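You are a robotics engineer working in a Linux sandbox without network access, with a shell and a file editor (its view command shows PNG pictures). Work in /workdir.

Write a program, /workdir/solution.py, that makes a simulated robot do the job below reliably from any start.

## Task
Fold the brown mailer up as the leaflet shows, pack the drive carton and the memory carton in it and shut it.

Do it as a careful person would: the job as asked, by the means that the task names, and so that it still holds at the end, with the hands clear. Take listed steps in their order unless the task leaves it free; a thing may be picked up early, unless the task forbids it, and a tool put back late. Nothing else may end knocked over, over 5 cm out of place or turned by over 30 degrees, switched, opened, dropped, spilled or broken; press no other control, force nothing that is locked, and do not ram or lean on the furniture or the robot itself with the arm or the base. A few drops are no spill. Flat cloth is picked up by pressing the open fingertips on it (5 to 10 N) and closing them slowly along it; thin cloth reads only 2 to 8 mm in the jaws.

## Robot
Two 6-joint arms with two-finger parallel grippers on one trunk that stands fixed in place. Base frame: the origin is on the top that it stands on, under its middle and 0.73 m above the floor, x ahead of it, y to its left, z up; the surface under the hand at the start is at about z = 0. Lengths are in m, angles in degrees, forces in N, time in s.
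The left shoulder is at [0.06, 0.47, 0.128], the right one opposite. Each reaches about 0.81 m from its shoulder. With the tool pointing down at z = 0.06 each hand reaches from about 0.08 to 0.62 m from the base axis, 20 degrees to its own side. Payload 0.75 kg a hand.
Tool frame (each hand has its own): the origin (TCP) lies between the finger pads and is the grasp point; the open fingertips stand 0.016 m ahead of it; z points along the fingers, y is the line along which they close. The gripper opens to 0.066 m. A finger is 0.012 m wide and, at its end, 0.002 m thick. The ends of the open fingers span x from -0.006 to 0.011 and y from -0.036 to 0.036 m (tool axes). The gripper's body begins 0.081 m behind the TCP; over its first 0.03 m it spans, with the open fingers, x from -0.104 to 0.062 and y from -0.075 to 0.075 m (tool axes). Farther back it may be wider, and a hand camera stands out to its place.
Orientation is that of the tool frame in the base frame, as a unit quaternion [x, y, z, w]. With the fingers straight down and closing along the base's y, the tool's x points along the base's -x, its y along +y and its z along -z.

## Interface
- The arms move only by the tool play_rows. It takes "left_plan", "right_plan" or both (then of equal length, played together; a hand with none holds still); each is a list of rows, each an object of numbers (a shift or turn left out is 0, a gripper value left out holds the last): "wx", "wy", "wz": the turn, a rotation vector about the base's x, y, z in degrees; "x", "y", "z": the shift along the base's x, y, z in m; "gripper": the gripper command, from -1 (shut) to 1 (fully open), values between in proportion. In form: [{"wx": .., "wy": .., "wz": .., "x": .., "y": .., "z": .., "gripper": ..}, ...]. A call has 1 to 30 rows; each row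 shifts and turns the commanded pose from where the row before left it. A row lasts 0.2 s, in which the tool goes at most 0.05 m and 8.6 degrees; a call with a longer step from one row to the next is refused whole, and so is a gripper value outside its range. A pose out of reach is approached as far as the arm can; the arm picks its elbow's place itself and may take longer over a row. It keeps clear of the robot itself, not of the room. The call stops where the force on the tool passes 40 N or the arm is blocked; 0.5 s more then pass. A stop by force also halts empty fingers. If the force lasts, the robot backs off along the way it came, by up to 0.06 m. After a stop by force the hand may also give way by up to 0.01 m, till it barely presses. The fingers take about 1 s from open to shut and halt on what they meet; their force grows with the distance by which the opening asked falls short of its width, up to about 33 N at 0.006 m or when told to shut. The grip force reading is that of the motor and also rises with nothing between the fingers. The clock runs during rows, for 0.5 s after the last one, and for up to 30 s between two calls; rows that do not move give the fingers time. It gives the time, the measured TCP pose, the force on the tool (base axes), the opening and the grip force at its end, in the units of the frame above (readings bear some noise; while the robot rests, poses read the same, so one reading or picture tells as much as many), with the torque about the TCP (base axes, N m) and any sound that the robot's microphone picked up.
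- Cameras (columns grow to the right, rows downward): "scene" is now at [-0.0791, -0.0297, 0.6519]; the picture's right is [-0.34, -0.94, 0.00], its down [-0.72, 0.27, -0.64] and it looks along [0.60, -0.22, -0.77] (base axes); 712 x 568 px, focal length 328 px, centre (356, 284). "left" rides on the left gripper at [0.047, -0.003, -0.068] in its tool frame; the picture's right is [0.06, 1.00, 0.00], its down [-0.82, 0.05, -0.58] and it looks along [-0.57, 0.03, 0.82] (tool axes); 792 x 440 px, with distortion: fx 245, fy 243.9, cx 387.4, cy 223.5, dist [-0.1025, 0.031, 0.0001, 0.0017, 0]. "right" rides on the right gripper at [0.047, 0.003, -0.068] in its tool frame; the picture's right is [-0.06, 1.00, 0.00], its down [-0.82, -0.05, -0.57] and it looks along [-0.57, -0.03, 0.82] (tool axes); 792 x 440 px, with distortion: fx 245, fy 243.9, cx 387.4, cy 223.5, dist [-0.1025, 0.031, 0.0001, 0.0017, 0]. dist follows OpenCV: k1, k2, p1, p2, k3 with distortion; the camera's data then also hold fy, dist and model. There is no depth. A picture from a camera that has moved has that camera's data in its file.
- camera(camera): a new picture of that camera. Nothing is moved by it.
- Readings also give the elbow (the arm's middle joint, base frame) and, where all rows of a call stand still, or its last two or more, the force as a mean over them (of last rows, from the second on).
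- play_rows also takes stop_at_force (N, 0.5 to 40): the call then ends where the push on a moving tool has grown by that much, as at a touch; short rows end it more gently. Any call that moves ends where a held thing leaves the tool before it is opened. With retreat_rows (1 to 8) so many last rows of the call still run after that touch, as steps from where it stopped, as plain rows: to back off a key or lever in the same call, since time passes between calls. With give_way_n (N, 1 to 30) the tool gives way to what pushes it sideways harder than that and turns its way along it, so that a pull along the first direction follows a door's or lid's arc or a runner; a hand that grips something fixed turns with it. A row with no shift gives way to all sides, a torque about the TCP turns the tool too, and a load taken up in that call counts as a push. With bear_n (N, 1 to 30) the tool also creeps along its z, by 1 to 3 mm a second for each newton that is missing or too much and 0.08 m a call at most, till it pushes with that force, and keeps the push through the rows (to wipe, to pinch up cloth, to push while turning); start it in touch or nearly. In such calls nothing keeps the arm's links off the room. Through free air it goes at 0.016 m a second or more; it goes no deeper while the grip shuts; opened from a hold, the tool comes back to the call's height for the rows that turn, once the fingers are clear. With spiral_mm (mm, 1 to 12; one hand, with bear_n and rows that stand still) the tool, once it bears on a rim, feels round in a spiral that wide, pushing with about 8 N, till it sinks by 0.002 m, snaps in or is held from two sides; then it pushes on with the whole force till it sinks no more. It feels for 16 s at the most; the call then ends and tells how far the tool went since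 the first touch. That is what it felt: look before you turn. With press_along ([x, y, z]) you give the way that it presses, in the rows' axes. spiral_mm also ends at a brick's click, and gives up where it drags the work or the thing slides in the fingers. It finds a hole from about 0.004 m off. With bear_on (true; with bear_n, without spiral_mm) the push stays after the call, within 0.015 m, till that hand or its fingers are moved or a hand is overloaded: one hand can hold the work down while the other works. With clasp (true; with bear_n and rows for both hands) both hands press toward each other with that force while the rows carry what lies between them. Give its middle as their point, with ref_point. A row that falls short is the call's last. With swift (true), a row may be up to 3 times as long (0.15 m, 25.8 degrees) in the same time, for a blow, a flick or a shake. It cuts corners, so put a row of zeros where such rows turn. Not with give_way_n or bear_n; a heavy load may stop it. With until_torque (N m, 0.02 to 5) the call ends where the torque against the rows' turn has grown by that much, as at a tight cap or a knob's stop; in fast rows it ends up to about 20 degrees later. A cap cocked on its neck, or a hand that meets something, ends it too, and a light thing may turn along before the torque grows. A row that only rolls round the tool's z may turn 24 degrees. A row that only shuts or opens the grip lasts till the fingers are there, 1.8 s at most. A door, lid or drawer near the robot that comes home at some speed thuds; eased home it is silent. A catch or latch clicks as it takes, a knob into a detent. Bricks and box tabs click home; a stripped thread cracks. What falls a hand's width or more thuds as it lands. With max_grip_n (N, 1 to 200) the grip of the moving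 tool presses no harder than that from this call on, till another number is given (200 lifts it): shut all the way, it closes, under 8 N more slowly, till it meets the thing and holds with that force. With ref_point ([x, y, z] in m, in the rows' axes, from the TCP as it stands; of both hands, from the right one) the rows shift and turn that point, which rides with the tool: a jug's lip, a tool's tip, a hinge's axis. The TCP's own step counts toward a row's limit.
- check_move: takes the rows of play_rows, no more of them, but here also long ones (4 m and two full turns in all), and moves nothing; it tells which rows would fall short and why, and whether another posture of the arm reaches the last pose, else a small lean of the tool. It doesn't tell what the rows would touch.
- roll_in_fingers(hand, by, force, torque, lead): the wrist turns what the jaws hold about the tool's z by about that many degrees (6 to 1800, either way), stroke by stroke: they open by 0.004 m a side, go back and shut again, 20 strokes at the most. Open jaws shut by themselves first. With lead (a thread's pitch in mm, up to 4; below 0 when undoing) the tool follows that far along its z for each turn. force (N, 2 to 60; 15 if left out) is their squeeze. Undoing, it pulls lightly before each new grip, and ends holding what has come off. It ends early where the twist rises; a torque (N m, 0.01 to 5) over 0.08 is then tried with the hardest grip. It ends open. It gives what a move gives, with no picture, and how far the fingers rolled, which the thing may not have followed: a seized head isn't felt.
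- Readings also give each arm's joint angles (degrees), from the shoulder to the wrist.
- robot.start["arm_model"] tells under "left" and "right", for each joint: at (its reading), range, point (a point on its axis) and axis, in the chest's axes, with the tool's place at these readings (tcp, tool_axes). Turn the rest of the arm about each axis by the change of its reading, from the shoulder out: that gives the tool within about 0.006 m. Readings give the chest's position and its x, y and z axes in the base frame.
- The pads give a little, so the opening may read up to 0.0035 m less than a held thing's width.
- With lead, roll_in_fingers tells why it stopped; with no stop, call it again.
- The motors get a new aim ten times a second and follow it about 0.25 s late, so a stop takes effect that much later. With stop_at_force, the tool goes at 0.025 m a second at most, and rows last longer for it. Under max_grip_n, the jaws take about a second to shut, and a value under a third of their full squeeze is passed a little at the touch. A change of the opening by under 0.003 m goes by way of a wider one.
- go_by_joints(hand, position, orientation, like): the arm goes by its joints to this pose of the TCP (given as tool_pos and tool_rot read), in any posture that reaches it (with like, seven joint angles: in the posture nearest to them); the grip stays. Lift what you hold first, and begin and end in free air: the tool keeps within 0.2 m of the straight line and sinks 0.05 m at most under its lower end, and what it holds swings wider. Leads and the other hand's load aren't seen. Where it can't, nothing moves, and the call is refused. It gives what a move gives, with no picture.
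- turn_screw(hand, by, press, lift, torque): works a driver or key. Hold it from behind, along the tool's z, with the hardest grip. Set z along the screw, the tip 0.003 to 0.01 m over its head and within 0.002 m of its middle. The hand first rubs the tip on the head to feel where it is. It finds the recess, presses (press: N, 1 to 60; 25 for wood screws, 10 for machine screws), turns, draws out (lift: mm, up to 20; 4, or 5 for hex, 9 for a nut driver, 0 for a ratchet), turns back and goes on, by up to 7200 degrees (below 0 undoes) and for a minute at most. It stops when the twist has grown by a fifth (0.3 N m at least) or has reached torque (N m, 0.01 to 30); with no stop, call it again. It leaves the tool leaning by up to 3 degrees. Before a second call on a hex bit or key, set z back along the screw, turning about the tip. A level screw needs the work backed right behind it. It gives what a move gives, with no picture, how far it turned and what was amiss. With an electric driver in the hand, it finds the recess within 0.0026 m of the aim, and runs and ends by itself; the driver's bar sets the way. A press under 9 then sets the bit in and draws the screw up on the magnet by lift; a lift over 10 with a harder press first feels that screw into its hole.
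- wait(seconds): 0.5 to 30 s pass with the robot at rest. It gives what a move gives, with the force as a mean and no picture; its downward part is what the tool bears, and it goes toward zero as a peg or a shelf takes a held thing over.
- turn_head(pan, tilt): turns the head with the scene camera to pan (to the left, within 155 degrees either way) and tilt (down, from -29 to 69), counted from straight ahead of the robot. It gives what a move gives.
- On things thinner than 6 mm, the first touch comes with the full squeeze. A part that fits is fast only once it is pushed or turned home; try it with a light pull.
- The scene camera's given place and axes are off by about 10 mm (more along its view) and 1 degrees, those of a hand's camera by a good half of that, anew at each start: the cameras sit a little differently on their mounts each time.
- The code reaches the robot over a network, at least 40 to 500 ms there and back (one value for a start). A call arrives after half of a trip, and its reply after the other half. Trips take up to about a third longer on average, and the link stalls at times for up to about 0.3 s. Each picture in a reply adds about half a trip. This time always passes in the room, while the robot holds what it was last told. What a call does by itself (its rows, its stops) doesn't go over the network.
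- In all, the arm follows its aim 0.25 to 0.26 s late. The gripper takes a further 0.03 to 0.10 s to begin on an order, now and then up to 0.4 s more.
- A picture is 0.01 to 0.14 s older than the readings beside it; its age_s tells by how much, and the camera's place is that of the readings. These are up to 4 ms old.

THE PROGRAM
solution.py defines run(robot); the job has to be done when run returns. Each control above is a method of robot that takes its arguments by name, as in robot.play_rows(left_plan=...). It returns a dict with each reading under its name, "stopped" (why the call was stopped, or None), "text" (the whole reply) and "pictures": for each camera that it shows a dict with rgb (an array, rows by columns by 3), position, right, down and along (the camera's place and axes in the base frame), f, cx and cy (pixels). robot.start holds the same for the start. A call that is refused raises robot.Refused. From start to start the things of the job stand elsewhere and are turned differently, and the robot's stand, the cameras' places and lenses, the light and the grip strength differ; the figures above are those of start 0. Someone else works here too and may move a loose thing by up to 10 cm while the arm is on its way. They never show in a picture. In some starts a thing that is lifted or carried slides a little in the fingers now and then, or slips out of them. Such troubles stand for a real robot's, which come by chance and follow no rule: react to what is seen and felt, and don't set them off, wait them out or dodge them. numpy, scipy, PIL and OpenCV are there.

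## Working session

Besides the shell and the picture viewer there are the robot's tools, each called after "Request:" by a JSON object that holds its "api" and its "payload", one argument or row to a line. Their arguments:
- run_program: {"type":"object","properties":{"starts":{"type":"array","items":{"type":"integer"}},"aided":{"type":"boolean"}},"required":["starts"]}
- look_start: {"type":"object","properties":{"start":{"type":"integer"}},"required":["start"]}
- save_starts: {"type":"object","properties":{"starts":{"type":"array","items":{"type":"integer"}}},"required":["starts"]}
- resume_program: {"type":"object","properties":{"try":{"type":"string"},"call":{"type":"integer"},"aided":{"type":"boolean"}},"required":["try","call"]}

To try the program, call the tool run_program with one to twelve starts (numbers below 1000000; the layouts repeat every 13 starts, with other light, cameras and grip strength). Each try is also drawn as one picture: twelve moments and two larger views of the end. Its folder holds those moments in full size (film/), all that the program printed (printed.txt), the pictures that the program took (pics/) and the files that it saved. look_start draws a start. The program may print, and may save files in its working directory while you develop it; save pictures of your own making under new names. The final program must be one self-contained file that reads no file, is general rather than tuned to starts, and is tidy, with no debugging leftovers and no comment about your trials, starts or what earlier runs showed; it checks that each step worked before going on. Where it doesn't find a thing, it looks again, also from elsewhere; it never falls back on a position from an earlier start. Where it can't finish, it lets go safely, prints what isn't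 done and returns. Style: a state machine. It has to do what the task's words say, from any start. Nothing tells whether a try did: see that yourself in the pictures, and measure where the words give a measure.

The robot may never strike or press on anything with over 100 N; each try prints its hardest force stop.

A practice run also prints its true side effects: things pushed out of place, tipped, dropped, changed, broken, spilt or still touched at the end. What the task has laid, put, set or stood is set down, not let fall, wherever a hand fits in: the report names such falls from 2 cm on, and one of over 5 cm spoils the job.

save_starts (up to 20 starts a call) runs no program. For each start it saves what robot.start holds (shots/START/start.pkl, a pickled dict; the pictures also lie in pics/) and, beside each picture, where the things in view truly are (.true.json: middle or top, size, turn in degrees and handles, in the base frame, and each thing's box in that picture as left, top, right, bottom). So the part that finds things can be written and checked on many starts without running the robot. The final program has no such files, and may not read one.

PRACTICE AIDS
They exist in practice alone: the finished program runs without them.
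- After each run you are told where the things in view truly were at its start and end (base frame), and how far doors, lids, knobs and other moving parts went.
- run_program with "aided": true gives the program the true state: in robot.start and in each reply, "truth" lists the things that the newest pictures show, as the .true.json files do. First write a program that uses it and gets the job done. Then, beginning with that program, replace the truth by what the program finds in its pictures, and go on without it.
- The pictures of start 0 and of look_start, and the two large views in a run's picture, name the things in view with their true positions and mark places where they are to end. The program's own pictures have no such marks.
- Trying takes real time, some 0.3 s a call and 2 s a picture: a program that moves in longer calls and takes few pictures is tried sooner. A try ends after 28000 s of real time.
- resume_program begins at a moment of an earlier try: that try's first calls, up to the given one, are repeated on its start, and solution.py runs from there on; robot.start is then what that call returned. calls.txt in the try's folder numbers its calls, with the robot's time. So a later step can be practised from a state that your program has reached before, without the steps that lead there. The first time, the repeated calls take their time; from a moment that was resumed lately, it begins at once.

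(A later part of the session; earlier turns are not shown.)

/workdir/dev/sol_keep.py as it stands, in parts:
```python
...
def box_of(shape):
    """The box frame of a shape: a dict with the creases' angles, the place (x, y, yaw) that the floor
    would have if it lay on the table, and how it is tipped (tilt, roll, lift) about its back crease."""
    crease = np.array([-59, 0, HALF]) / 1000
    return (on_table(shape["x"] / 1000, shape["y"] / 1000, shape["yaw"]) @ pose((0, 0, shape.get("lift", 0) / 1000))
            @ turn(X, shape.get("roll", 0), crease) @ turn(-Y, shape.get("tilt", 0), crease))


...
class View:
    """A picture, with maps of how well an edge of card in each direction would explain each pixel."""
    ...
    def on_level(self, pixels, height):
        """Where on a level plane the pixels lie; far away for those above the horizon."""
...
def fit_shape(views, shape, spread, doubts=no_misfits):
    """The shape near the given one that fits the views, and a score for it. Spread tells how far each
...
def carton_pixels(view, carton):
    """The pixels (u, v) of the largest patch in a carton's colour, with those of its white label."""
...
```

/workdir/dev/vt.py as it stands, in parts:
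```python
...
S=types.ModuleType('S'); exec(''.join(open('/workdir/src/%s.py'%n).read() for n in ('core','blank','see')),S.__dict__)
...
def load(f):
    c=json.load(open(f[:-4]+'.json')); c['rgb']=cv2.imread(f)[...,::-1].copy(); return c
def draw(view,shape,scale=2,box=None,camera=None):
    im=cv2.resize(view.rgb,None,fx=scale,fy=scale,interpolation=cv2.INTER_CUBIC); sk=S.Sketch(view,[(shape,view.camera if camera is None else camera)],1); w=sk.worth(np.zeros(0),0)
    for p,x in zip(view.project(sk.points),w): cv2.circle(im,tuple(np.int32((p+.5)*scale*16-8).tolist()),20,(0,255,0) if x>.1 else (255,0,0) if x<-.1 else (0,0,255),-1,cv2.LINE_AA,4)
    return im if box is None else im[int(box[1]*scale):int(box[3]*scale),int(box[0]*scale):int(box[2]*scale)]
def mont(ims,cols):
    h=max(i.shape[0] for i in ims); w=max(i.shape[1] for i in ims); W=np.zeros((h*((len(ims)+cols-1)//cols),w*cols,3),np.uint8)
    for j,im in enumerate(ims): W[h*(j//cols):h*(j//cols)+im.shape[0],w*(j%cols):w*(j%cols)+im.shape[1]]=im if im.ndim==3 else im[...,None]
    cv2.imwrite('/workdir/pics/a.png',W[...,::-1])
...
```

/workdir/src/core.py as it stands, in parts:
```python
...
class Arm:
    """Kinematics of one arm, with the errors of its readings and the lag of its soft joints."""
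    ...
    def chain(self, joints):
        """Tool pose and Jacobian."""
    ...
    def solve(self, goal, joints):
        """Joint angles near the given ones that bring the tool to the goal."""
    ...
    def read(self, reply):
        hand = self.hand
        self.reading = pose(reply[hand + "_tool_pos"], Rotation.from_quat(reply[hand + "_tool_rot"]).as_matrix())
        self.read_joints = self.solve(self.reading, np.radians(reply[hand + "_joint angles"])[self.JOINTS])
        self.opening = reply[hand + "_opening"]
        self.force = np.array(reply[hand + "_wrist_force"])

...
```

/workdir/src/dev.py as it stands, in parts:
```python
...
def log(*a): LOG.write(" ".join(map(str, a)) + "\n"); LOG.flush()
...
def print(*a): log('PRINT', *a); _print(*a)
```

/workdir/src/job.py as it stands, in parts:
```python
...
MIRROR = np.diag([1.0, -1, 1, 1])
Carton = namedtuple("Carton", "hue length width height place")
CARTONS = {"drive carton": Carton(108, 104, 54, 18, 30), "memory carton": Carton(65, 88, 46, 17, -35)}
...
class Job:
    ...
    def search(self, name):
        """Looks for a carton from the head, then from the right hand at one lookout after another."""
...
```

```bash
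cd /workdir; cat src/dev.py; cat dev/x.sh dev/lg.sh dev/show.sh; ls runs | tail -30
```

```text
# ---------------------------------------------------------------- DEV ONLY
import pickle, os, sys, glob, time, inspect, copy
np.set_printoptions(precision=1, suppress=True, linewidth=200)
LOG = open('log.txt', 'w'); DRY = 'dry' in os.getcwd(); VERBOSE = set(); FINE = {}; CAMS = []
def log(*a): LOG.write(" ".join(map(str, a)) + "\n"); LOG.flush()
NAMES = {'front wall': 'front', 'back wall': 'back', 'lid': 'lid', 'tuck flap': 'flap'}
for w, sd in (('left', -1), ('right', 1)):
    for a, b in (('inner wall', 'inner'), ('wall top', 'top'), ('outer wall', 'outer'), ('front ear', 'front ear'), ('back ear', 'back ear'), ('lid wing', 'wing')): NAMES[w + ' ' + a] = (b, sd)
def short(k): return {'front': 'F', 'back': 'B', 'lid': 'Lid', 'flap': 'Flap'}.get(k, k) if isinstance(k, str) else 'rl'[k[1] > 0] + '.' + {'inner': 'in', 'outer': 'S', 'front ear': 'fe', 'back ear': 'be', 'wing': 'w'}.get(k[0], k[0])
def true_shape(truth):
    d = {t['name']: t for t in truth}; s = {NAMES[n[13:]]: t['now'] for n, t in d.items() if n[13:] in NAMES}
    if 'brown mailer' in d:
        m = d['brown mailer']; yaw = m['yaw'] - 90; ax = [t['axis'] for n, t in d.items() if n[13:] in ('front wall', 'back wall', 'lid', 'tuck flap')]; s['roll'] = 0
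        if ax: a = np.array(ax[0]) * np.sign(ax[0][1]); yaw = np.degrees(np.arctan2(-a[0], a[1])); s['roll'] = np.degrees(np.arcsin(a[2]))
        s.update(x=0, y=0, lift=0, yaw=yaw, tilt=m['tilt']); o = (np.array(m['centre']) - apply(box_of(s), (0, 0, .0015))) * 1e3; s.update(x=o[0], y=o[1], lift=o[2])
    return s
def where():
    f = [x for x in inspect.stack(0) if x.frame.f_locals.get('self').__class__.__name__ == 'DevJob' and x.lineno < DEV_LINE and x.function not in ('look', 'approach', 'carry', 'stroke', 'lean', 'tip', 'park', 'step', 'run')]
    return '%s+%d' % (f[0].function, f[0].lineno - f[0].frame.f_code.co_firstlineno) if f else '?'
DEV_LINE = inspect.currentframe().f_lineno
class DevRig(Rig):
    n = 0; grips = {}; truth = []; depth = 0; job = None; clock = 0
    def call(self, name, **a):
        w = where() if name == 'play_rows' and FINE and not DRY else ''
        for key, (size, cams) in FINE.items():
            if w and re.fullmatch(key, w):
                plans = {k: v for k, v in a.items() if k.endswith('_plan')}; n = len(next(iter(plans.values())))
                for i in range(0, n, size):
                    r = self.call1(name, **{**a, **{k: v[i:i + size] for k, v in plans.items()}}); inv = np.linalg.inv(self.job.box); I = lambda v: str(np.round(v).astype(int))
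                    out = [h[0].upper() + I(apply(inv @ m.tool, TIP) * 1e3) + 'F' + I(m.force @ self.job.box[:3, :3]) + 'o%.0f' % (m.opening * 1e3) for h, m in self.arms.items() if h + '_plan' in plans or h == self.job.holder]
                    for c in cams: self.call1('camera', camera=HAND[self.job.side] if c == 'w' else 'scene')
                    T = true_shape(self.truth); log(self.n, '  fine', w, i + size, *out, brief(T), *['%s=%.0f' % (short(k), T[k]) for k in CREASES if k in T and abs(T[k] - self.job.told.get(k, 0)) > 1.2]); self.job.told.update({k: v for k, v in T.items() if abs(v - self.job.told.get(k, 0)) > 1.2})
                    if r['stopped']: r['stopped'] = re.sub(r'row (\d+)', lambda m: 'row %d' % (int(m[1]) + i), r['stopped']); break
                return r
        return self.call1(name, **a)
    def call1(self, name, **a):
        r = Rig.call(self, name, **a); self.n += 1; self.clock = r.get('clock', self.clock); self.grips = {h: r.get(h + '_grasp_force', self.grips.get(h, 0)) for h in HANDS}
        if name == 'camera' and r.get('truth'): self.truth = r['truth'] if a['camera'] == 'scene' else self.truth + r['truth']
        if name == 'camera' and r.get('truth') and self.job.state not in ('survey',) and 'left wall' not in self.job.to_do:
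            T = true_shape(r['truth'])
            for t in r['truth']:
                if 'carton' in t['name'] and 'x' in T:
                    p = np.r_[apply(np.linalg.inv(box_of(T)), t['centre']) * 1e3, (t['yaw'] - T['yaw'] + 90) % 180 - 90, t['tilt']]
                    if abs(p[1]) < 90 and np.abs(p - self.job.told.get(t['name'], 0)).max() > 1.4: self.job.told[t['name']] = p; log(self.n, '   carton', t['name'][:3], p.round().astype(int))
        s = [l for l in r['text'].split('\n') if 'heard' in l or 'reach' in l or 'backed' in l]
        if r['stopped'] or s: log(self.n, '!!', where(), re.sub(r'\(the readings[^)]*\)|; the commanded pose is now the measured one', '', r['stopped'] or '')[:230], [l[:70] for l in s], *([np.array(r[h + '_wrist_force']) for h in HANDS] if r['stopped'] else []))
        return r
    def move(self, paths, *a, **k):
        self.depth += 1
        try: r = Rig.move(self, paths, *a, **k)
        finally: self.depth -= 1
        if not self.depth: self.report({*paths, *(k.get('grip') or {})})
        return r
    def place(self, paths, *a, **k):
        self.depth += 1
        try: Rig.place(self, paths, *a, **k)
        finally: self.depth -= 1; self.report(paths)
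    def report(self, hands):
        inv = np.linalg.inv(self.job.box); out = []
        for h in sorted({*hands, *([self.job.holder] if self.job.holder and self.job.state in VERBOSE else [])}):
            a = self.arms[h]; p = apply(inv @ a.tool, TIP) * 1e3; g = apply(inv @ a.goal, TIP) * 1e3; I = lambda v: str(np.round(v).astype(int))
            out += [h[0].upper() + I(p), 'e' + I(p - g), *(['r' + I(np.degrees(spin_of(a.tool[:3, :3] @ a.goal[:3, :3].T)) @ self.job.box[:3, :3])] if h == self.job.holder else []), 'F' + I(a.force @ self.job.box[:3, :3]), 'o%.1f' % (a.opening * 1e3) + ('/%.0f' % self.grips.get(h, 0) if .001 < a.opening < .012 else '')] + ([I(np.degrees(a.joints))] if DRY else [])
        log(self.n, 'mv', where(), *out)
        if self.job.state in VERBOSE and not DRY:
            self.call('camera', camera='scene')
            for h in CAMS: self.call('camera', camera=h)
            T = true_shape(self.truth); log(self.n, '   true', brief(T), *['%s=%.0f' % (short(k), T[k]) for k in CREASES if k in T and abs(T[k] - self.job.told.get(k, 0)) > 1.5]); self.job.told.update(T)
def brief(s): return '(%.0f %.0f y%.1f t%.0f l%.0f r%.0f)' % tuple(s.get(k, 0) for k in ('x', 'y', 'yaw', 'tilt', 'lift', 'roll'))
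_Rig = Rig
class DevJob(Job):
    state = ''; gauge = np.eye(4)
    def __init__(self, robot):
        Job.__init__(self, robot); self.rig.__class__ = DevRig; self.rig.job = self; self.told = {}
    def step(self, state):
        self.state = state; log(self.rig.n, '==', state, 'clock %.0f' % self.rig.clock); self.save(); nxt = Job.step(self, state)
        if state == 'survey' and not DRY:
            T = true_shape(self.rig.truth); log('cal', *[np.degrees(a.offset) for a in self.arms.values()], brief(self.shape), brief(T))
            if 'x' in T: self.gauge = self.box @ np.linalg.inv(box_of({**T, 'lift': 0, 'tilt': 0, 'roll': 0}))
        if nxt in getattr(self, 'until', ()): self.state = nxt; self.save(); log(self.rig.n, '== until', nxt); return 'done'
        return nxt
    def look(self, spread, expect=None, hands=(), scan=None, **k):
        if DRY:
            self.shape.update(expect or {}); self.fit = 1; self.views = [0, 0]
            for n in scan or {}:
                if n == EAR and n not in (expect or {}): self.shape[n] = 23
            return 0
        guess = {**self.shape, **(expect or {})}
        seen = []; view = Eyes.view.__get__(self.eyes); self.eyes.view = lambda n: (seen.append(view(n)), seen[-1])[1]
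        try: return Job.look(self, spread, expect, hands, scan, **k)
        finally:
            del self.eyes.view; T = true_shape(self.rig.truth); S = self.shape; out = []
            if 'x' in T: e = np.linalg.inv(self.gauge @ box_of(T)) @ self.box; out = ['err', (apply(e, (0, 0, .03)) * 1e3 - [0, 0, 30]).round().astype(int), np.degrees(spin_of(e[:3, :3])).round().astype(int)]
            log(self.rig.n, 'look', where(), 'fit %.2f' % self.fit, brief(S), *out, *['%s=%s/%.0f' % (short(k), '%.0f' % T[k] if k in T else '?', S.get(k, 0)) for k in CREASES if k in (scan or {}) or k in T and (abs(T[k] - self.told.get(k, 0)) > 2.5 or k in spread and abs(T[k] - S.get(k, 0)) > 4)])
            self.told.update(T); pickle.dump(dict(holder=self.holder and (self.held_panel, self.grasp, self.arms[self.holder].tool), cameras=[v.camera for v in seen], guess=guess, spread=spread, scan=scan, hands=hands, shape=S, true=T, gauge=self.gauge, errors=self.eyes.errors, mounts=self.eyes.mounts, offsets={h: a.offset for h, a in self.arms.items()}, joints={h: a.read_joints for h, a in self.arms.items()}, where=where()), open('look_%03d.pkl' % self.rig.n, 'wb'))
    def save(self):
        d = lambda o, *no: {k: v for k, v in o.__dict__.items() if k not in no}
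        pickle.dump((d(self, 'rig', 'arms', 'eyes', 'until', 'views'), d(self.rig, 'robot', 'arms', 'job'), {h: d(a) for h, a in self.arms.items()}, d(self.eyes, 'rig')), open('ck_%s.pkl' % self.rig.n, 'wb'))
    @classmethod
    def load(cls, robot, run, tag):
        def make(c, d): o = c.__new__(c); o.__dict__.update(d); return o
        j, r, arms, e = pickle.load(open(glob.glob('/workdir/runs/%s/ck_%s.pkl' % (run, tag))[0], 'rb'))
        self = make(cls, j); self.rig = make(DevRig, r); self.rig.robot = robot; self.rig.job = self; self.arms = self.rig.arms = {h: make(Arm, a) for h, a in arms.items()}; self.eyes = make(Eyes, e); self.eyes.rig = self.rig
        return self
def go(robot, run=None, tag=None, until=(), verbose=(), fine={}, cams=()):
    FINE.update(fine); CAMS.extend(cams)
    if not DRY and robot.start.get('clock', 0) > 0:
        def off(f):
            j, r, arms, e = pickle.load(open(f, 'rb'))
            return abs(r.get('clock', 0) - robot.start['clock']) / 3 + sum(np.linalg.norm(arms[h]['reading'][:3, 3] - robot.start[h + '_tool_pos']) for h in HANDS) * 1e3
        f = min(sorted(glob.glob('/workdir/runs/%s*/ck_*.pkl' % (run or '')), reverse=True), key=off); run, tag = f.split('/')[-2], f.split('_')[-1][:-4]; log('resumed', run, tag, 'off %.1f' % off(f))
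    VERBOSE.update(verbose); job = DevJob.load(robot, run, tag) if run else DevJob(robot); job.until = until
    try: job.run(job.state or 'survey')
    finally: log(job.rig.n, '== end clock %.0f' % job.rig.clock)
    return job
_print = print
def print(*a): log('PRINT', *a); _print(*a)
#!/bin/bash
# x.sh "args of go()"
cd /workdir; cat src/core.py src/blank.py src/see.py src/job.py src/dev.py > solution.py; printf '\n\ndef run(robot):\n    go(robot, %s)\n' "$1" >> solution.py; python3 -m py_compile solution.py
#!/bin/bash
# lg.sh [regex] [run prefix]
r=${2:-$(ls /workdir/runs | tail -1 | cut -c1-3)}
for d in /workdir/runs/${r}*; do echo "#### $(basename $d)"; grep -E "${1:-.}" $d/log.txt | sed -E 's/  */ /g; s/\[ /[/g'; grep -A22 Traceback $d/printed.txt | tail -8; done
#!/bin/bash
# show.sh run state nth count
awk "/== $2/{c++} c>=$3{print; n++} n>$4{exit}" /workdir/runs/$1/log.txt | sed -E 's/  */ /g; s/\[ /[/g' | cut -c1-${W:-200}
092_start15
092_start17
092_start19
092_start20
092_start21
092_start22
092_start23
092_start25
092_start29
093_start13
093_start14
093_start15
093_start17
093_start19
093_start20
093_start21
093_start22
093_start25
093_start29
094_start15
095_start28
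095_start31
095_start32
095_start33
095_start36
095_start37
095_start38
095_start39
095_start40
095_start41
```

```bash
cd /workdir; W=190 dev/show.sh 095_start41 fetch 1 70
```

```text
193 == fetch clock 483
194 mv fetch+2 L[24 286 188] e[0 -3 -2] F[-8 5 -7] o54.9 R[35 -282 192] e[2 -1 2] F[9 9 4] o54.6
195 look fetch+3 fit 1.23 (256 -3 y-0.9 t0 l0 r0) err [2 0 0] [0 0 0]
198 mv fetch+11 R[60 -397 134] e[0 0 0] F[14 4 3] o66.1
201 mv fetch+11 R[63 -394 75] e[3 1 1] F[-11 -3 0] o66.1
206 mv fetch+21 R[61 -397 40] e[1 0 2] F[0 -2 -10] o66.1
207 mv fetch+22 R[57 -398 9] e[-3 -1 -1] F[0 -1 7] o66.1
208 mv fetch+24 R[57 -397 9] e[-3 0 -1] F[0 0 6] o52.4
209 mv fetch+27 R[68 -396 123] e[8 1 -1] F[2 0 -10] o52.4
209 == stow clock 508
210 mv stow+5 R[37 -150 122] e[-3 0 -3] F[-7 -14 -4] o52.4
213 mv stow+7 R[15 30 82] e[0 0 0] F[9 28 0] o52.4
214 carton dri [0 28 88 2 0]
214 look stow+7 fit 1.22 (256 -3 y-0.9 t0 l0 r0) err [2 0 0] [0 0 0]
215 mv stow+9 R[17 30 51] e[2 0 11] F[1 4 6] o52.4
219 mv stow+10 R[15 31 16] e[2 1 -1] F[-1 -3 -7] o52.4
223 mv stow+11 R[5 29 11] e[1 -1 -1] F[6 12 -6] o52.4
224 mv stow+12 R[6 31 14] e[2 1 2] F[4 11 -6] o60.0
225 mv stow+14 R[27 31 118] e[-3 1 8] F[-12 -27 -9] o60.0
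226 carton dri [0 31 12 3 0]
226 look stow+15 fit 1.23 (244 -7 y-2.8 t0 l0 r0) err [2 -1 0] [0 0 0]
228 mv stow+17 R[40 -170 153] e[0 0 3] F[7 14 4] o60.0
228 == fetch clock 542
229 mv fetch+2 L[23 297 187] e[-3 3 -3] F[9 -9 4] o54.9 R[53 -274 192] e[-1 2 2] F[9 10 3] o60.0
230 look fetch+3 fit 1.23 (245 -7 y-2.9 t0 l0 r0) err [2 -1 0] [0 0 0]
233 mv fetch+11 R[-9 -417 134] e[0 -1 0] F[11 3 3] o66.2
235 mv fetch+11 R[-14 -415 75] e[-2 0 1] F[1 -1 8] o66.2
239 mv fetch+21 R[-11 -415 38] e[1 1 0] F[3 1 -1] o66.2
240 !! fetch+22 ['right hand out of reach, approached as far as the arm can: row 2 (row ']
241 !! fetch+22 ['right hand out of reach, approached as far as the arm can: row 1 (row ']
242 !! fetch+22 ['right hand out of reach, approached as far as the arm can: row 1 (row ']
PRINT fetch: a hand does not get where it should: right hand out of reach, approached as far as the arm can: row 1 (row 1: the arm would meet the robot's body; short by 0.016 m and 2.0 degre
242 == recover clock 560
243 mv withdraw+7 L[19 294 182] e[-1 -1 -2] F[7 -8 5] o54.9
244 mv withdraw+8 L[24 296 191] e[-2 2 1] F[-7 7 -7] o54.9
245 mv withdraw+7 R[7 -412 150] e[5 0 -15] F[1 2 -10] o66.2
246 mv withdraw+8 R[53 -274 190] e[-2 1 0] F[-8 -8 -4] o66.2
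247 look recover+25 fit 1.23 (245 -7 y-2.9 t0 l0 r0) err [2 -1 0] [0 0 0]
247 == press_tabs clock 568
247 == fetch clock 568
248 mv fetch+2 L[25 294 189] e[-1 0 -1] F[-9 6 -8] o54.9 R[55 -274 190] e[0 1 0] F[-5 -8 -4] o66.2
249 look fetch+3 fit 1.23 (245 -7 y-2.9 t0 l0 r0) err [2 -1 0] [0 0 0]
251 mv fetch+11 R[-13 -420 133] e[-1 -1 -1] F[10 6 2] o66.2
253 mv fetch+11 R[-14 -415 74] e[-1 1 0] F[1 0 7] o66.2
255 mv fetch+21 R[-12 -415 38] e[0 0 0] F[0 2 8] o66.2
256 mv fetch+22 R[-11 -415 14] e[1 0 4] F[-4 -2 31] o63.8
257 mv fetch+24 R[-9 -414 12] e[3 1 2] F[0 -2 16] o46.4
258 mv fetch+27 R[-12 -416 122] e[0 0 -2] F[0 2 -10] o46.4
258 == stow clock 588
259 mv stow+5 R[40 -151 123] e[0 -1 -2] F[-7 -13 -5] o46.4
263 mv stow+7 R[15 -34 81] e[0 1 -1] F[4 9 -5] o46.6
264 carton mem [-1 -35 84 -3 13]
264 look stow+7 fit 1.21 (244 -7 y-2.9 t0 l0 r0) err [2 -1 0] [0 0 0]
265 mv stow+9 R[17 -36 46] e[2 -1 6] F[2 2 7] o46.6
269 mv stow+10 R[11 -36 16] e[-2 -1 -1] F[7 17 -2] o46.3
272 mv stow+11 R[4 -34 14] e[0 1 2] F[6 3 12] o45.8
273 mv stow+12 R[-3 -36 7] e[-7 -1 -5] F[-1 -2 5] o51.7
274 mv stow+14 R[32 -35 107] e[2 0 -3] F[-1 -1 -10] o51.7
275 carton mem [-11 -37 12 -2 0]
275 look stow+15 fit 1.22 (242 -9 y-3.7 t0 l0 r0) err [2 0 0] [0 0 0]
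277 mv stow+17 R[40 -171 153] e[0 -1 3] F[7 14 5] o51.7
277 == fetch clock 619
278 mv fetch+2 L[22 298 187] e[-2 2 -3] F[8 -7 3] o54.9 R[59 -272 191] e[-2 0 1] F[8 10 4] o51.7
279 look fetch+3 fit 1.21 (243 -9 y-3.7 t0 l0 r0) err [2 0 0] [0 0 1]
279 == fold_wings clock 620
280 look fold_wings+5 fit 1.23 (243 -9 y-3.6 t0 l0 r0) err [2 0 0] [0 0 1]
281 mv fold_wings+6 L[-59 128 182] e[0 2 -2] F[2 0 6] o40.1 R[-58 -127 184] e[2 -2 0] F[1 2 7] o39.7
282 look fold_wings+6 fit 1.22 (243 -9 y-3.7 t0 l0 r0) err [2 0 0] [0 0 0]
283 mv fold_wings+8 L[-60 117 139] e[0 -1 0] F[1 0 6] o40.1 R[-61 -117 139] e[-2 1 -1] F[1 1 7] o39.7
284 mv fold_wings+9 L[-60 117 138] e[-1 -1 -1] F[1 1 8] o1.9/33 R[-61 -117 137] e[-2 1 -3] F[1 3 9] o1.5/33
285 mv fold_wings+12 L[-42 84 142] e[1 -1 0] F[-5 18 -5] o2.0/32 R[-41 -84 140] e[1 1 -2] F[-5 -20 -6] o1.5/33
```

```bash
cd /workdir; dev/lg.sh "carton dri|== (stow|fold_wings|tuck_flap|press_lid)" 095 | cut -c1-60 | tr '\n' '|' | sed 's/####/\n/g' | sed -E 's/[0-9]+ carton dri//g; s/[0-9]+ == //g; s/ clock [0-9]+//g'
```

```text
 095_start28|stow| [1 27 84 1 1]| [-2 28 12 1 0]|stow|fold_wings| [2 26 12 0 0]|tuck_flap|press_lid|
 095_start31|stow| [-2 28 80 -1 1]| [-5 30 12 0 0]|stow|fold_wings|tuck_flap| [-3 28 12 0 0]|press_lid|
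 095_start32|stow| [4 29 85 0 0]| [-3 31 12 1 0]|stow|fold_wings|tuck_flap| [-2 29 12 1 0]|tuck_flap| [0 28 12 1 0]|tuck_flap|press_lid| [-1 26 12 1 0]|
 095_start33|stow| [9 33 94 0 1]| [-5 31 12 0 0]|stow|fold_wings|tuck_flap|press_lid|
 095_start36|stow| [6 26 84 1 1]| [-5 25 12 2 0]|stow|fold_wings| [-3 25 12 1 0]|tuck_flap|press_lid|
 095_start37|stow| [4 28 86 0 1]| [-5 29 12 0 0]|stow|fold_wings|tuck_flap|press_lid|
 095_start38|stow| [4 30 92 0 1]| [-5 29 12 -1 0]|stow|fold_wings| [-5 29 12 1 0]|tuck_flap|press_lid|
 095_start39|stow| [7 29 86 1 0]| [-4 31 12 1 0]|stow|fold_wings| [-4 31 13 0 2]| [-4 31 12 1 0]|tuck_flap|press_lid|
 095_start40|stow| [2 30 88 0 1]| [-6 28 12 0 0]|stow|fold_wings| [-4 29 12 0 0]| [-5 30 12 1 0]|tuck_flap| [-4 28 12 2 0]|press_lid|
 095_start41|stow| [0 28 88 2 0]| [0 31 12 3 0]|stow|fold_wings| [2 31 12 2 0]| [4 31 12 2 1]|tuck_flap| [5 31 12 1 0]|press_lid|press_lid|press_lid|press_lid|press_lid|
```

```bash
cd /workdir; for s in 28 41; do echo "## $s"; awk '/== fold_wings/{f=1} f' runs/095_start$s/log.txt | grep -E "carton|look|==" | sed -E 's/  */ /g; s/\[ /[/g' | cut -c1-150 | head -24; done; cat dev/vt.py | head -60
```

```text
## 28
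286 == fold_wings clock 607
287 look fold_wings+5 fit 1.28 (250 -3 y-1.9 t0 l0 r0) err [2 0 0] [0 0 0]
290 look fold_wings+6 fit 1.26 (250 -4 y-1.9 t0 l0 r0) err [2 0 0] [0 0 0]
298 carton mem [-11 -36 12 -1 1]
298 look fold_wings+16 fit 1.25 (231 0 y0.8 t0 l0 r0) err [5 0 -2] [0 1 0] Lid=48/54 l.w=90/88 r.w=90/88
298 == turn_box clock 632
304 carton dri [2 26 12 0 0]
304 carton mem [-8 -37 12 -2 0]
304 look turn_box+6 fit 1.25 (245 5 y-20.6 t0 l0 r0) err [2 1 0] [0 0 1]
304 == grip_flap clock 645
313 look grip_flap+13 fit 1.21 (243 7 y-20.0 t0 l0 r0) err [3 0 0] [0 0 1]
313 == tuck_flap clock 663
324 mv look_at_lid+2 L[92 131 132] e[-3 -4 -3] F[-1 0 -8] o65.5
326 look look_at_lid+3 fit 1.12 (235 20 y-13.9 t0 l0 r0) err [0 0 0] [0 0 0] Lid=72/72 Flap=94/85
326 == press_lid clock 696
332 mv look_at_lid+2 L[94 135 137] e[-1 0 2] F[-14 5 0] o66.0
334 look look_at_lid+3 fit 1.22 (238 21 y-14.5 t0 l0 r0) err [2 2 0] [0 0 0] Lid=94/93 Flap=85/83
335 == end clock 729
## 41
279 == fold_wings clock 620
280 look fold_wings+5 fit 1.23 (243 -9 y-3.6 t0 l0 r0) err [2 0 0] [0 0 1]
282 look fold_wings+6 fit 1.22 (243 -9 y-3.7 t0 l0 r0) err [2 0 0] [0 0 0]
287 look fold_wings+16 fit 1.17 (232 0 y0.6 t0 l0 r0) err [3 -1 0] [0 0 0] l.w=90/88 r.w=90/88
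287 == turn_box clock 643
293 carton dri [2 31 12 2 0]
293 carton mem [-9 -40 12 -3 0]
293 look turn_box+6 fit 1.21 (242 7 y-19.7 t0 l0 r0) err [2 1 0] [0 0 1] Lid=49/53
293 == grip_flap clock 655
305 carton dri [4 31 12 2 1]
305 carton mem [-7 -40 12 -4 1]
305 look grip_flap+13 fit 1.22 (251 -0 y-21.3 t0 l0 r0) err [5 0 -1] [0 1 1] Lid=42/50 Flap=3/0
305 == tuck_flap clock 676
314 mv look_at_lid+2 L[95 135 132] e[0 0 -3] F[6 -1 -6] o65.7
315 carton dri [5 31 12 1 0]
316 look look_at_lid+3 fit 1.17 (248 5 y-12.8 t0 l0 r0) err [0 0 0] [0 0 0] Lid=74/75 Flap=95/79
316 == press_lid clock 709
322 mv look_at_lid+2 L[96 135 138] e[1 0 3] F[-14 5 -2] o66.1
324 look look_at_lid+3 fit 1.20 (250 4 y-13.0 t0 l0 r0) err [2 -1 0] [0 0 0] Lid=84/85 Flap=92/104
324 == recover clock 731
329 mv look_at_lid+2 L[98 134 131] e[3 -1 -4] F[-15 4 -2] o66.1
331 look look_at_lid+3 fit 1.22 (250 4 y-13.0 t0 l0 r0) err [1 -1 0] [0 0 0] Lid=84/84 Flap=92/87
331 == press_lid clock 752
336 mv look_at_lid+2 L[96 135 139] e[1 0 4] F[-15 5 0] o65.7
"""vision test helpers"""
import sys,pickle,glob,json,time,types,numpy as np,cv2
np.set_printoptions(precision=1,suppress=True,linewidth=200)
S=types.ModuleType('S'); exec(''.join(open('/workdir/src/%s.py'%n).read() for n in ('core','blank','see')),S.__dict__)
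LAY=[(.326,.081,8.4),(.221,.018,-32.1),(.324,.054,-15.9),(.349,.031,18.6),(.24,.087,3.2),(.293,.042,18.6),(.252,.035,38.6),(.337,.013,11.5),(.331,.002,-7.7),(.237,.065,24.6),(.331,.054,-2.5),(.255,.075,-20.2),(.215,.014,13.2)]
def load(f):
    c=json.load(open(f[:-4]+'.json')); c['rgb']=cv2.imread(f)[...,::-1].copy(); return c
def draw(view,shape,scale=2,box=None,camera=None):
    im=cv2.resize(view.rgb,None,fx=scale,fy=scale,interpolation=cv2.INTER_CUBIC); sk=S.Sketch(view,[(shape,view.camera if camera is None else camera)],1); w=sk.worth(np.zeros(0),0)
    for p,x in zip(view.project(sk.points),w): cv2.circle(im,tuple(np.int32((p+.5)*scale*16-8).tolist()),20,(0,255,0) if x>.1 else (255,0,0) if x<-.1 else (0,0,255),-1,cv2.LINE_AA,4)
    return im if box is None else im[int(box[1]*scale):int(box[3]*scale),int(box[0]*scale):int(box[2]*scale)]
def mont(ims,cols):
    h=max(i.shape[0] for i in ims); w=max(i.shape[1] for i in ims); W=np.zeros((h*((len(ims)+cols-1)//cols),w*cols,3),np.uint8)
    for j,im in enumerate(ims): W[h*(j//cols):h*(j//cols)+im.shape[0],w*(j%cols):w*(j%cols)+im.shape[1]]=im if im.ndim==3 else im[...,None]
    cv2.imwrite('/workdir/pics/a.png',W[...,::-1])
def nudged(cam,v): return S.pose(cam[:3,3]+v[:3],S.spin(v[3:])@cam[:3,:3])
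NAMES={'front wall':'front','back wall':'back','lid':'lid','tuck flap':'flap'}
for w,sd in (('left',-1),('right',1)):
    for a,b in (('inner wall','inner'),('wall top','top'),('outer wall','outer'),('front ear','front ear'),('back ear','back ear'),('lid wing','wing')): NAMES[w+' '+a]=(b,sd)
def shape_of(truth,last={}):
    d={t['name']:t for t in truth}; s=dict(last)
    for n,t in d.items():
        if n[13:] in NAMES: s[NAMES[n[13:]]]=t['now']
    if 'brown mailer' in d:
        m=d['brown mailer']; yaw=m['yaw']-90; ax=[t['axis'] for n,t in d.items() if n[13:] in ('front wall','back wall','lid','tuck flap')]
        s['roll']=0
        if ax:
            a=np.array(ax[0])*np.sign(ax[0][1]); yaw=np.degrees(np.arctan2(-a[0],a[1])); s['roll']=np.degrees(np.arcsin(a[2]))
        s.update(x=0,y=0,lift=0,yaw=yaw,tilt=m['tilt']); o=(np.array(m['centre'])-S.apply(S.box_of(s),(0,0,.0015)))*1e3; s.update(x=o[0],y=o[1],lift=o[2])
    return s
def scene8():
    v=S.View(load('/workdir/runs/005_start8/pics/003_scene.png')); sig=np.r_[[.01]*3,[.02]*3]; sh=dict(x=331,y=2,yaw=-7.7)
    model=lambda x:[(sh,nudged(v.given,x*sig))]
    x=S.refine([v],model,S.search([v],model,np.zeros(6),(8,5,3,2))); return model(x)[0][1]
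```

```bash
cd /workdir; cat dev/lk.py; ls runs/095_start41/pics | sed -n '60,110p' | tr '\n' ' '; ls runs/095_start41 | tr '\n' ' ' | cut -c1-600
```

```text
"""replays a look offline: lk.py run_dir call"""
import sys; sys.path.insert(0,'/workdir/dev')
from vt import *
def get(run,n):
    d=pickle.load(open(sorted(glob.glob('/workdir/runs/%s*/look_%03d.pkl'%(run,n)))[0],'rb')); R=sorted(glob.glob('/workdir/runs/%s*'%run))[0]
    cams=[int(l.split()[0]) for l in open(R+'/calls.txt') if 'camera' in l]; fs=sorted(f for f in glob.glob(R+'/pics/*.png') if '/000_' not in f)
    if 'cameras' in d: fs=fs[len(fs)-len(cams):] if len(fs)>len(cams) else fs
    k=len(d.get('cameras',[])) or 1+len(d['hands']); ck=sorted(glob.glob(R+'/ck_*.pkl'),key=lambda f:int(f.split('_')[-1][:-4])); n0=int(ck[0].split('_')[-1][:-4]); cams=[c for c in cams if c>n0]
    i=cams.index(n); fs=fs[len(fs)-len(cams):]; views=[S.View(load(f)) for f in fs[i-k+1:i+1]]
    for j,v in enumerate(views):
        if 'cameras' in d: v.camera=d['cameras'][j]
        elif j==0: v.camera=v.given@d['errors']['scene']
        else:
            h=d['hands'][j-1]; a=S.Arm.__new__(S.Arm); a.__dict__.update(pickle.load(open(ck[-1],'rb'))[2][h]); v.camera=a.chain(d['joints'][h]+a.offset)[0]@d['mounts'][h]@d['errors'][h]
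    return d,views
if __name__=='__main__':
    d,views=get(sys.argv[1],int(sys.argv[2])); T={**d['shape'],**{k:v for k,v in d['true'].items() if k in S.CREASES}}
    print(d['where'],'fit',S.agreement(views,d['shape']),'true',S.agreement(views,T))
    for name,angles in (d['scan'] or {}).items():
        for v in views: print(name,[(a,int(S.evidence([v],{**d["shape"],name:a},2))) for a in angles])
    mont([draw(v,s,1.2) for s in (d['shape'],T) for v in views],len(views))
103_scene.png 117_scene.json 117_scene.png 118_right.json 118_right.png 124_scene.json 124_scene.png 129_scene.json 129_scene.png 132_scene.json 132_scene.png 136_scene.json 136_scene.png 143_scene.json 143_scene.png 145_scene.json 145_scene.png 148_scene.json 148_scene.png 154_scene.json 154_scene.png 168_scene.json 168_scene.png 170_scene.json 170_scene.png 180_scene.json 180_scene.png 181_left.json 181_left.png 184_scene.json 184_scene.png 189_scene.json 189_scene.png 196_scene.json 196_scene.png 198_scene.json 198_scene.png 200_scene.json 200_scene.png 204_scene.json 204_scene.png 210_scene.json 210_scene.png 213_scene.json 213_scene.png 218_scene.json 218_scene.png 220_scene.json 220_scene.png 221_scene.json 221_scene.png calls.txt ck_0.pkl ck_110.pkl ck_114.pkl ck_135.pkl ck_146.pkl ck_157.pkl ck_159.pkl ck_164.pkl ck_183.pkl ck_188.pkl ck_193.pkl ck_209.pkl ck_228.pkl ck_24.pkl ck_242.pkl ck_247.pkl ck_258.pkl ck_277.pkl ck_279.pkl ck_287.pkl ck_293.pkl ck_305.pkl ck_316.pkl ck_324.pkl ck_331.pkl ck_338.pkl ck_345.pkl ck_352.pkl ck_359.pkl ck_36.pkl ck_366.pkl ck_373.pkl ck_380.pkl ck_46.pkl ck_61.pkl ck_69.pkl ck_84.pkl ck_98.pkl film film.png log.txt look_025.pkl look_027.pkl look_030.pkl look_032.pkl look_035.pkl look_040.pkl look_046.pkl look_048.pkl look_061.pkl look_064.pkl look_069.pkl look_071.pkl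 loo
```

```bash
cd /workdir; ls runs/095_start41/pics/*.png | xargs -n1 basename | tr '\n' ' '; grep -c camera runs/095_start41/calls.txt; sed -n '222,230p' runs/095_start41/calls.txt | cut -c1-100; df -h /workdir | tail -1
```

```text
000_left.png 000_right.png 000_scene.png 006_scene.png 009_left.png 010_right.png 013_left.png 014_right.png 017_left.png 018_right.png 021_left.png 022_right.png 025_left.png 026_right.png 028_left.png 029_right.png 032_scene.png 034_scene.png 038_scene.png 040_scene.png 044_scene.png 050_scene.png 056_scene.png 057_left.png 060_scene.png 076_scene.png 079_scene.png 085_scene.png 087_scene.png 103_scene.png 117_scene.png 118_right.png 124_scene.png 129_scene.png 132_scene.png 136_scene.png 143_scene.png 145_scene.png 148_scene.png 154_scene.png 168_scene.png 170_scene.png 180_scene.png 181_left.png 184_scene.png 189_scene.png 196_scene.png 198_scene.png 200_scene.png 204_scene.png 210_scene.png 213_scene.png 218_scene.png 220_scene.png 221_scene.png 224_right.png 227_right.png 240_scene.png 252_scene.png 253_right.png 256_scene.png 257_scene.png 260_right.png 262_right.png 273_scene.png 275_scene.png 276_scene.png 278_right.png 280_right.png 290_scene.png 301_scene.png 302_right.png 305_scene.png 306_scene.png 308_scene.png 313_scene.png 319_scene.png 331_scene.png 341_scene.png 342_left.png 349_scene.png 350_left.png 356_scene.png 357_left.png 363_scene.png 364_left.png 370_scene.png 371_left.png 377_scene.png 378_left.png 384_scene.png 385_left.png 391_scene.png 392_left.png 398_scene.png 399_left.png 405_scene.png 406_left.png 95
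222 529.1 s play_rows
223 530.2 s play_rows
224 532.1 s play_rows
225 534.8 s play_rows
226 535.1 s camera
227 536.9 s camera
228 541.6 s play_rows
229 543.3 s play_rows
230 543.7 s camera
/dev/vda        252G  4.9G   77G   7% /
```

```bash
cd /workdir; cat > dev/fe.py <<'E'
"""front end of the stowed drive carton, by the hand view"""
import sys,re; sys.path.insert(0,'/workdir/dev')
from vt import *
from collections import namedtuple
C=namedtuple("Carton","hue length width height place")(108,104,54,18,30)
ims=[]
for R in sorted(glob.glob('/workdir/runs/09[35]_*')):
    L=open(R+'/log.txt').read(); m=re.search(r'(\d+) +carton dri \[([^\]]*)\]\n(\d+) look stow\+15',L)
    if not m: print(R,'-'); continue
    n=int(m[3]); d=pickle.load(open(R+'/look_%03d.pkl'%n,'rb'))
    cams=[int(l.split()[0]) for l in open(R+'/calls.txt') if 'camera' in l]; fs=sorted(f for f in glob.glob(R+'/pics/*.png') if '/000_' not in f)
    sc=S.View(load(fs[cams.index(n)])); sc.camera=d['cameras'][0]
    v=S.View(load(fs[cams.index(n+1)])); ck=sorted(glob.glob(R+'/ck_*.pkl'),key=lambda f:int(f.split('_')[-1][:-4]))
    a=S.Arm.__new__(S.Arm); a.__dict__.update(pickle.load(open(ck[-1],'rb'))[2]['right'])
    j=a.solve(v.given@np.linalg.inv(d['mounts']['right']),d['joints']['right']); v.camera=a.chain(j+a.offset)[0]@d['mounts']['right']@d['errors']['right']
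    out=[]
    for views in (None,[sc,v],[v]):
        sh=d['shape'] if views is None else S.fit_shape(views,d['shape'],{"x":6,"y":6,"yaw":2,"front":2})[0]; B=S.box_of(sh)
        px=S.carton_pixels(v,C); sp=(v.on_level(px,0.021)-B[:2,3])@B[:2,:2]*1e3
        out+=[np.percentile(sp[:,0],99.5)-52, sh['front']]
    print(R[-13:],m[2],np.array(out),d['true'].get('front'))
    if len(ims)<4: ims.append(draw(v,sh,1))
mont(ims,2)
E
python3 dev/fe.py
```

```text
s/093_start13 -6 29 12  0  0 [-5.3 84.3 -6.2 86.  -7.4 83.6] 83.8
s/093_start14 -1 30 12  0  0 [-3.2 83.6 -3.  83.1 -2.9 83.1] 83.5
s/093_start15 -6 31 12  0  0 [-6.6 83.1 -6.7 83.2 -7.1 83.4] 83.5
s/093_start17 -5 30 12  1  0 [-3.9 84.1 -4.8 85.8 -5.6 83.3] 83.4
s/093_start19 -5 30 12 -1  0 [-5.7 84.  -6.1 84.1 -6.1 83.9] 83.8
s/093_start20 -5 29 12  1  0 [-6.  84.1 -6.2 83.4 -6.6 84. ] 83.6
s/093_start21  1 27 12  1  0 [ 2.4 84.   2.5 84.1 -0.3 83.7] 83.8
s/093_start22 -5 30 12 -1  0 [-7.  83.7 -7.  83.3 -7.  83.6] 83.6
s/093_start25 -5 29 12  0  0 [-7.3 84.4 -6.6 84.  -6.4 83.9] 83.8
s/093_start29 -6 31 12  1  0 [-4.5 84.  -5.9 83.  -6.5 83.4] 83.5
s/095_start28 -2 28 12  1  0 [-1.3 84.  -1.5 84.3 -3.5 86.1] 83.6
s/095_start31 -5 30 12  0  0 [-3.6 84.4 -3.4 83.5 -7.1 83.3] 83.8
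s/095_start32 -3 31 12  1  0 [-3.9 84.  -4.9 83.2 -5.2 83.2] 83.5
s/095_start33 -5 31 12  0  0 [-7.5 83.8 -7.5 84.2 -7.3 83.9] 83.6
s/095_start36 -5 25 12  2  0 [-6.1 84.  -6.1 83.6 -6.2 83.5] 83.7
s/095_start37 -5 29 12  0  0 [-4.1 84.4 -3.3 83.  -7.1 83.8] 83.7
s/095_start38 -5 29 12 -1  0 [-6.6 84.  -6.7 83.1 -6.7 85.9] 83.5
s/095_start39 -4 31 12  1  0 [-4.2 84.1 -5.4 83.4 -6.2 84.2] 83.7
s/095_start40 -6 28 12  0  0 [-5.8 84.2 -6.4 86.  -7.3 83.3] 83.7
s/095_start41  0 31 12  3  0 [-0.8 84.  -1.2 85.8 -1.8 86.4] 83.7
```

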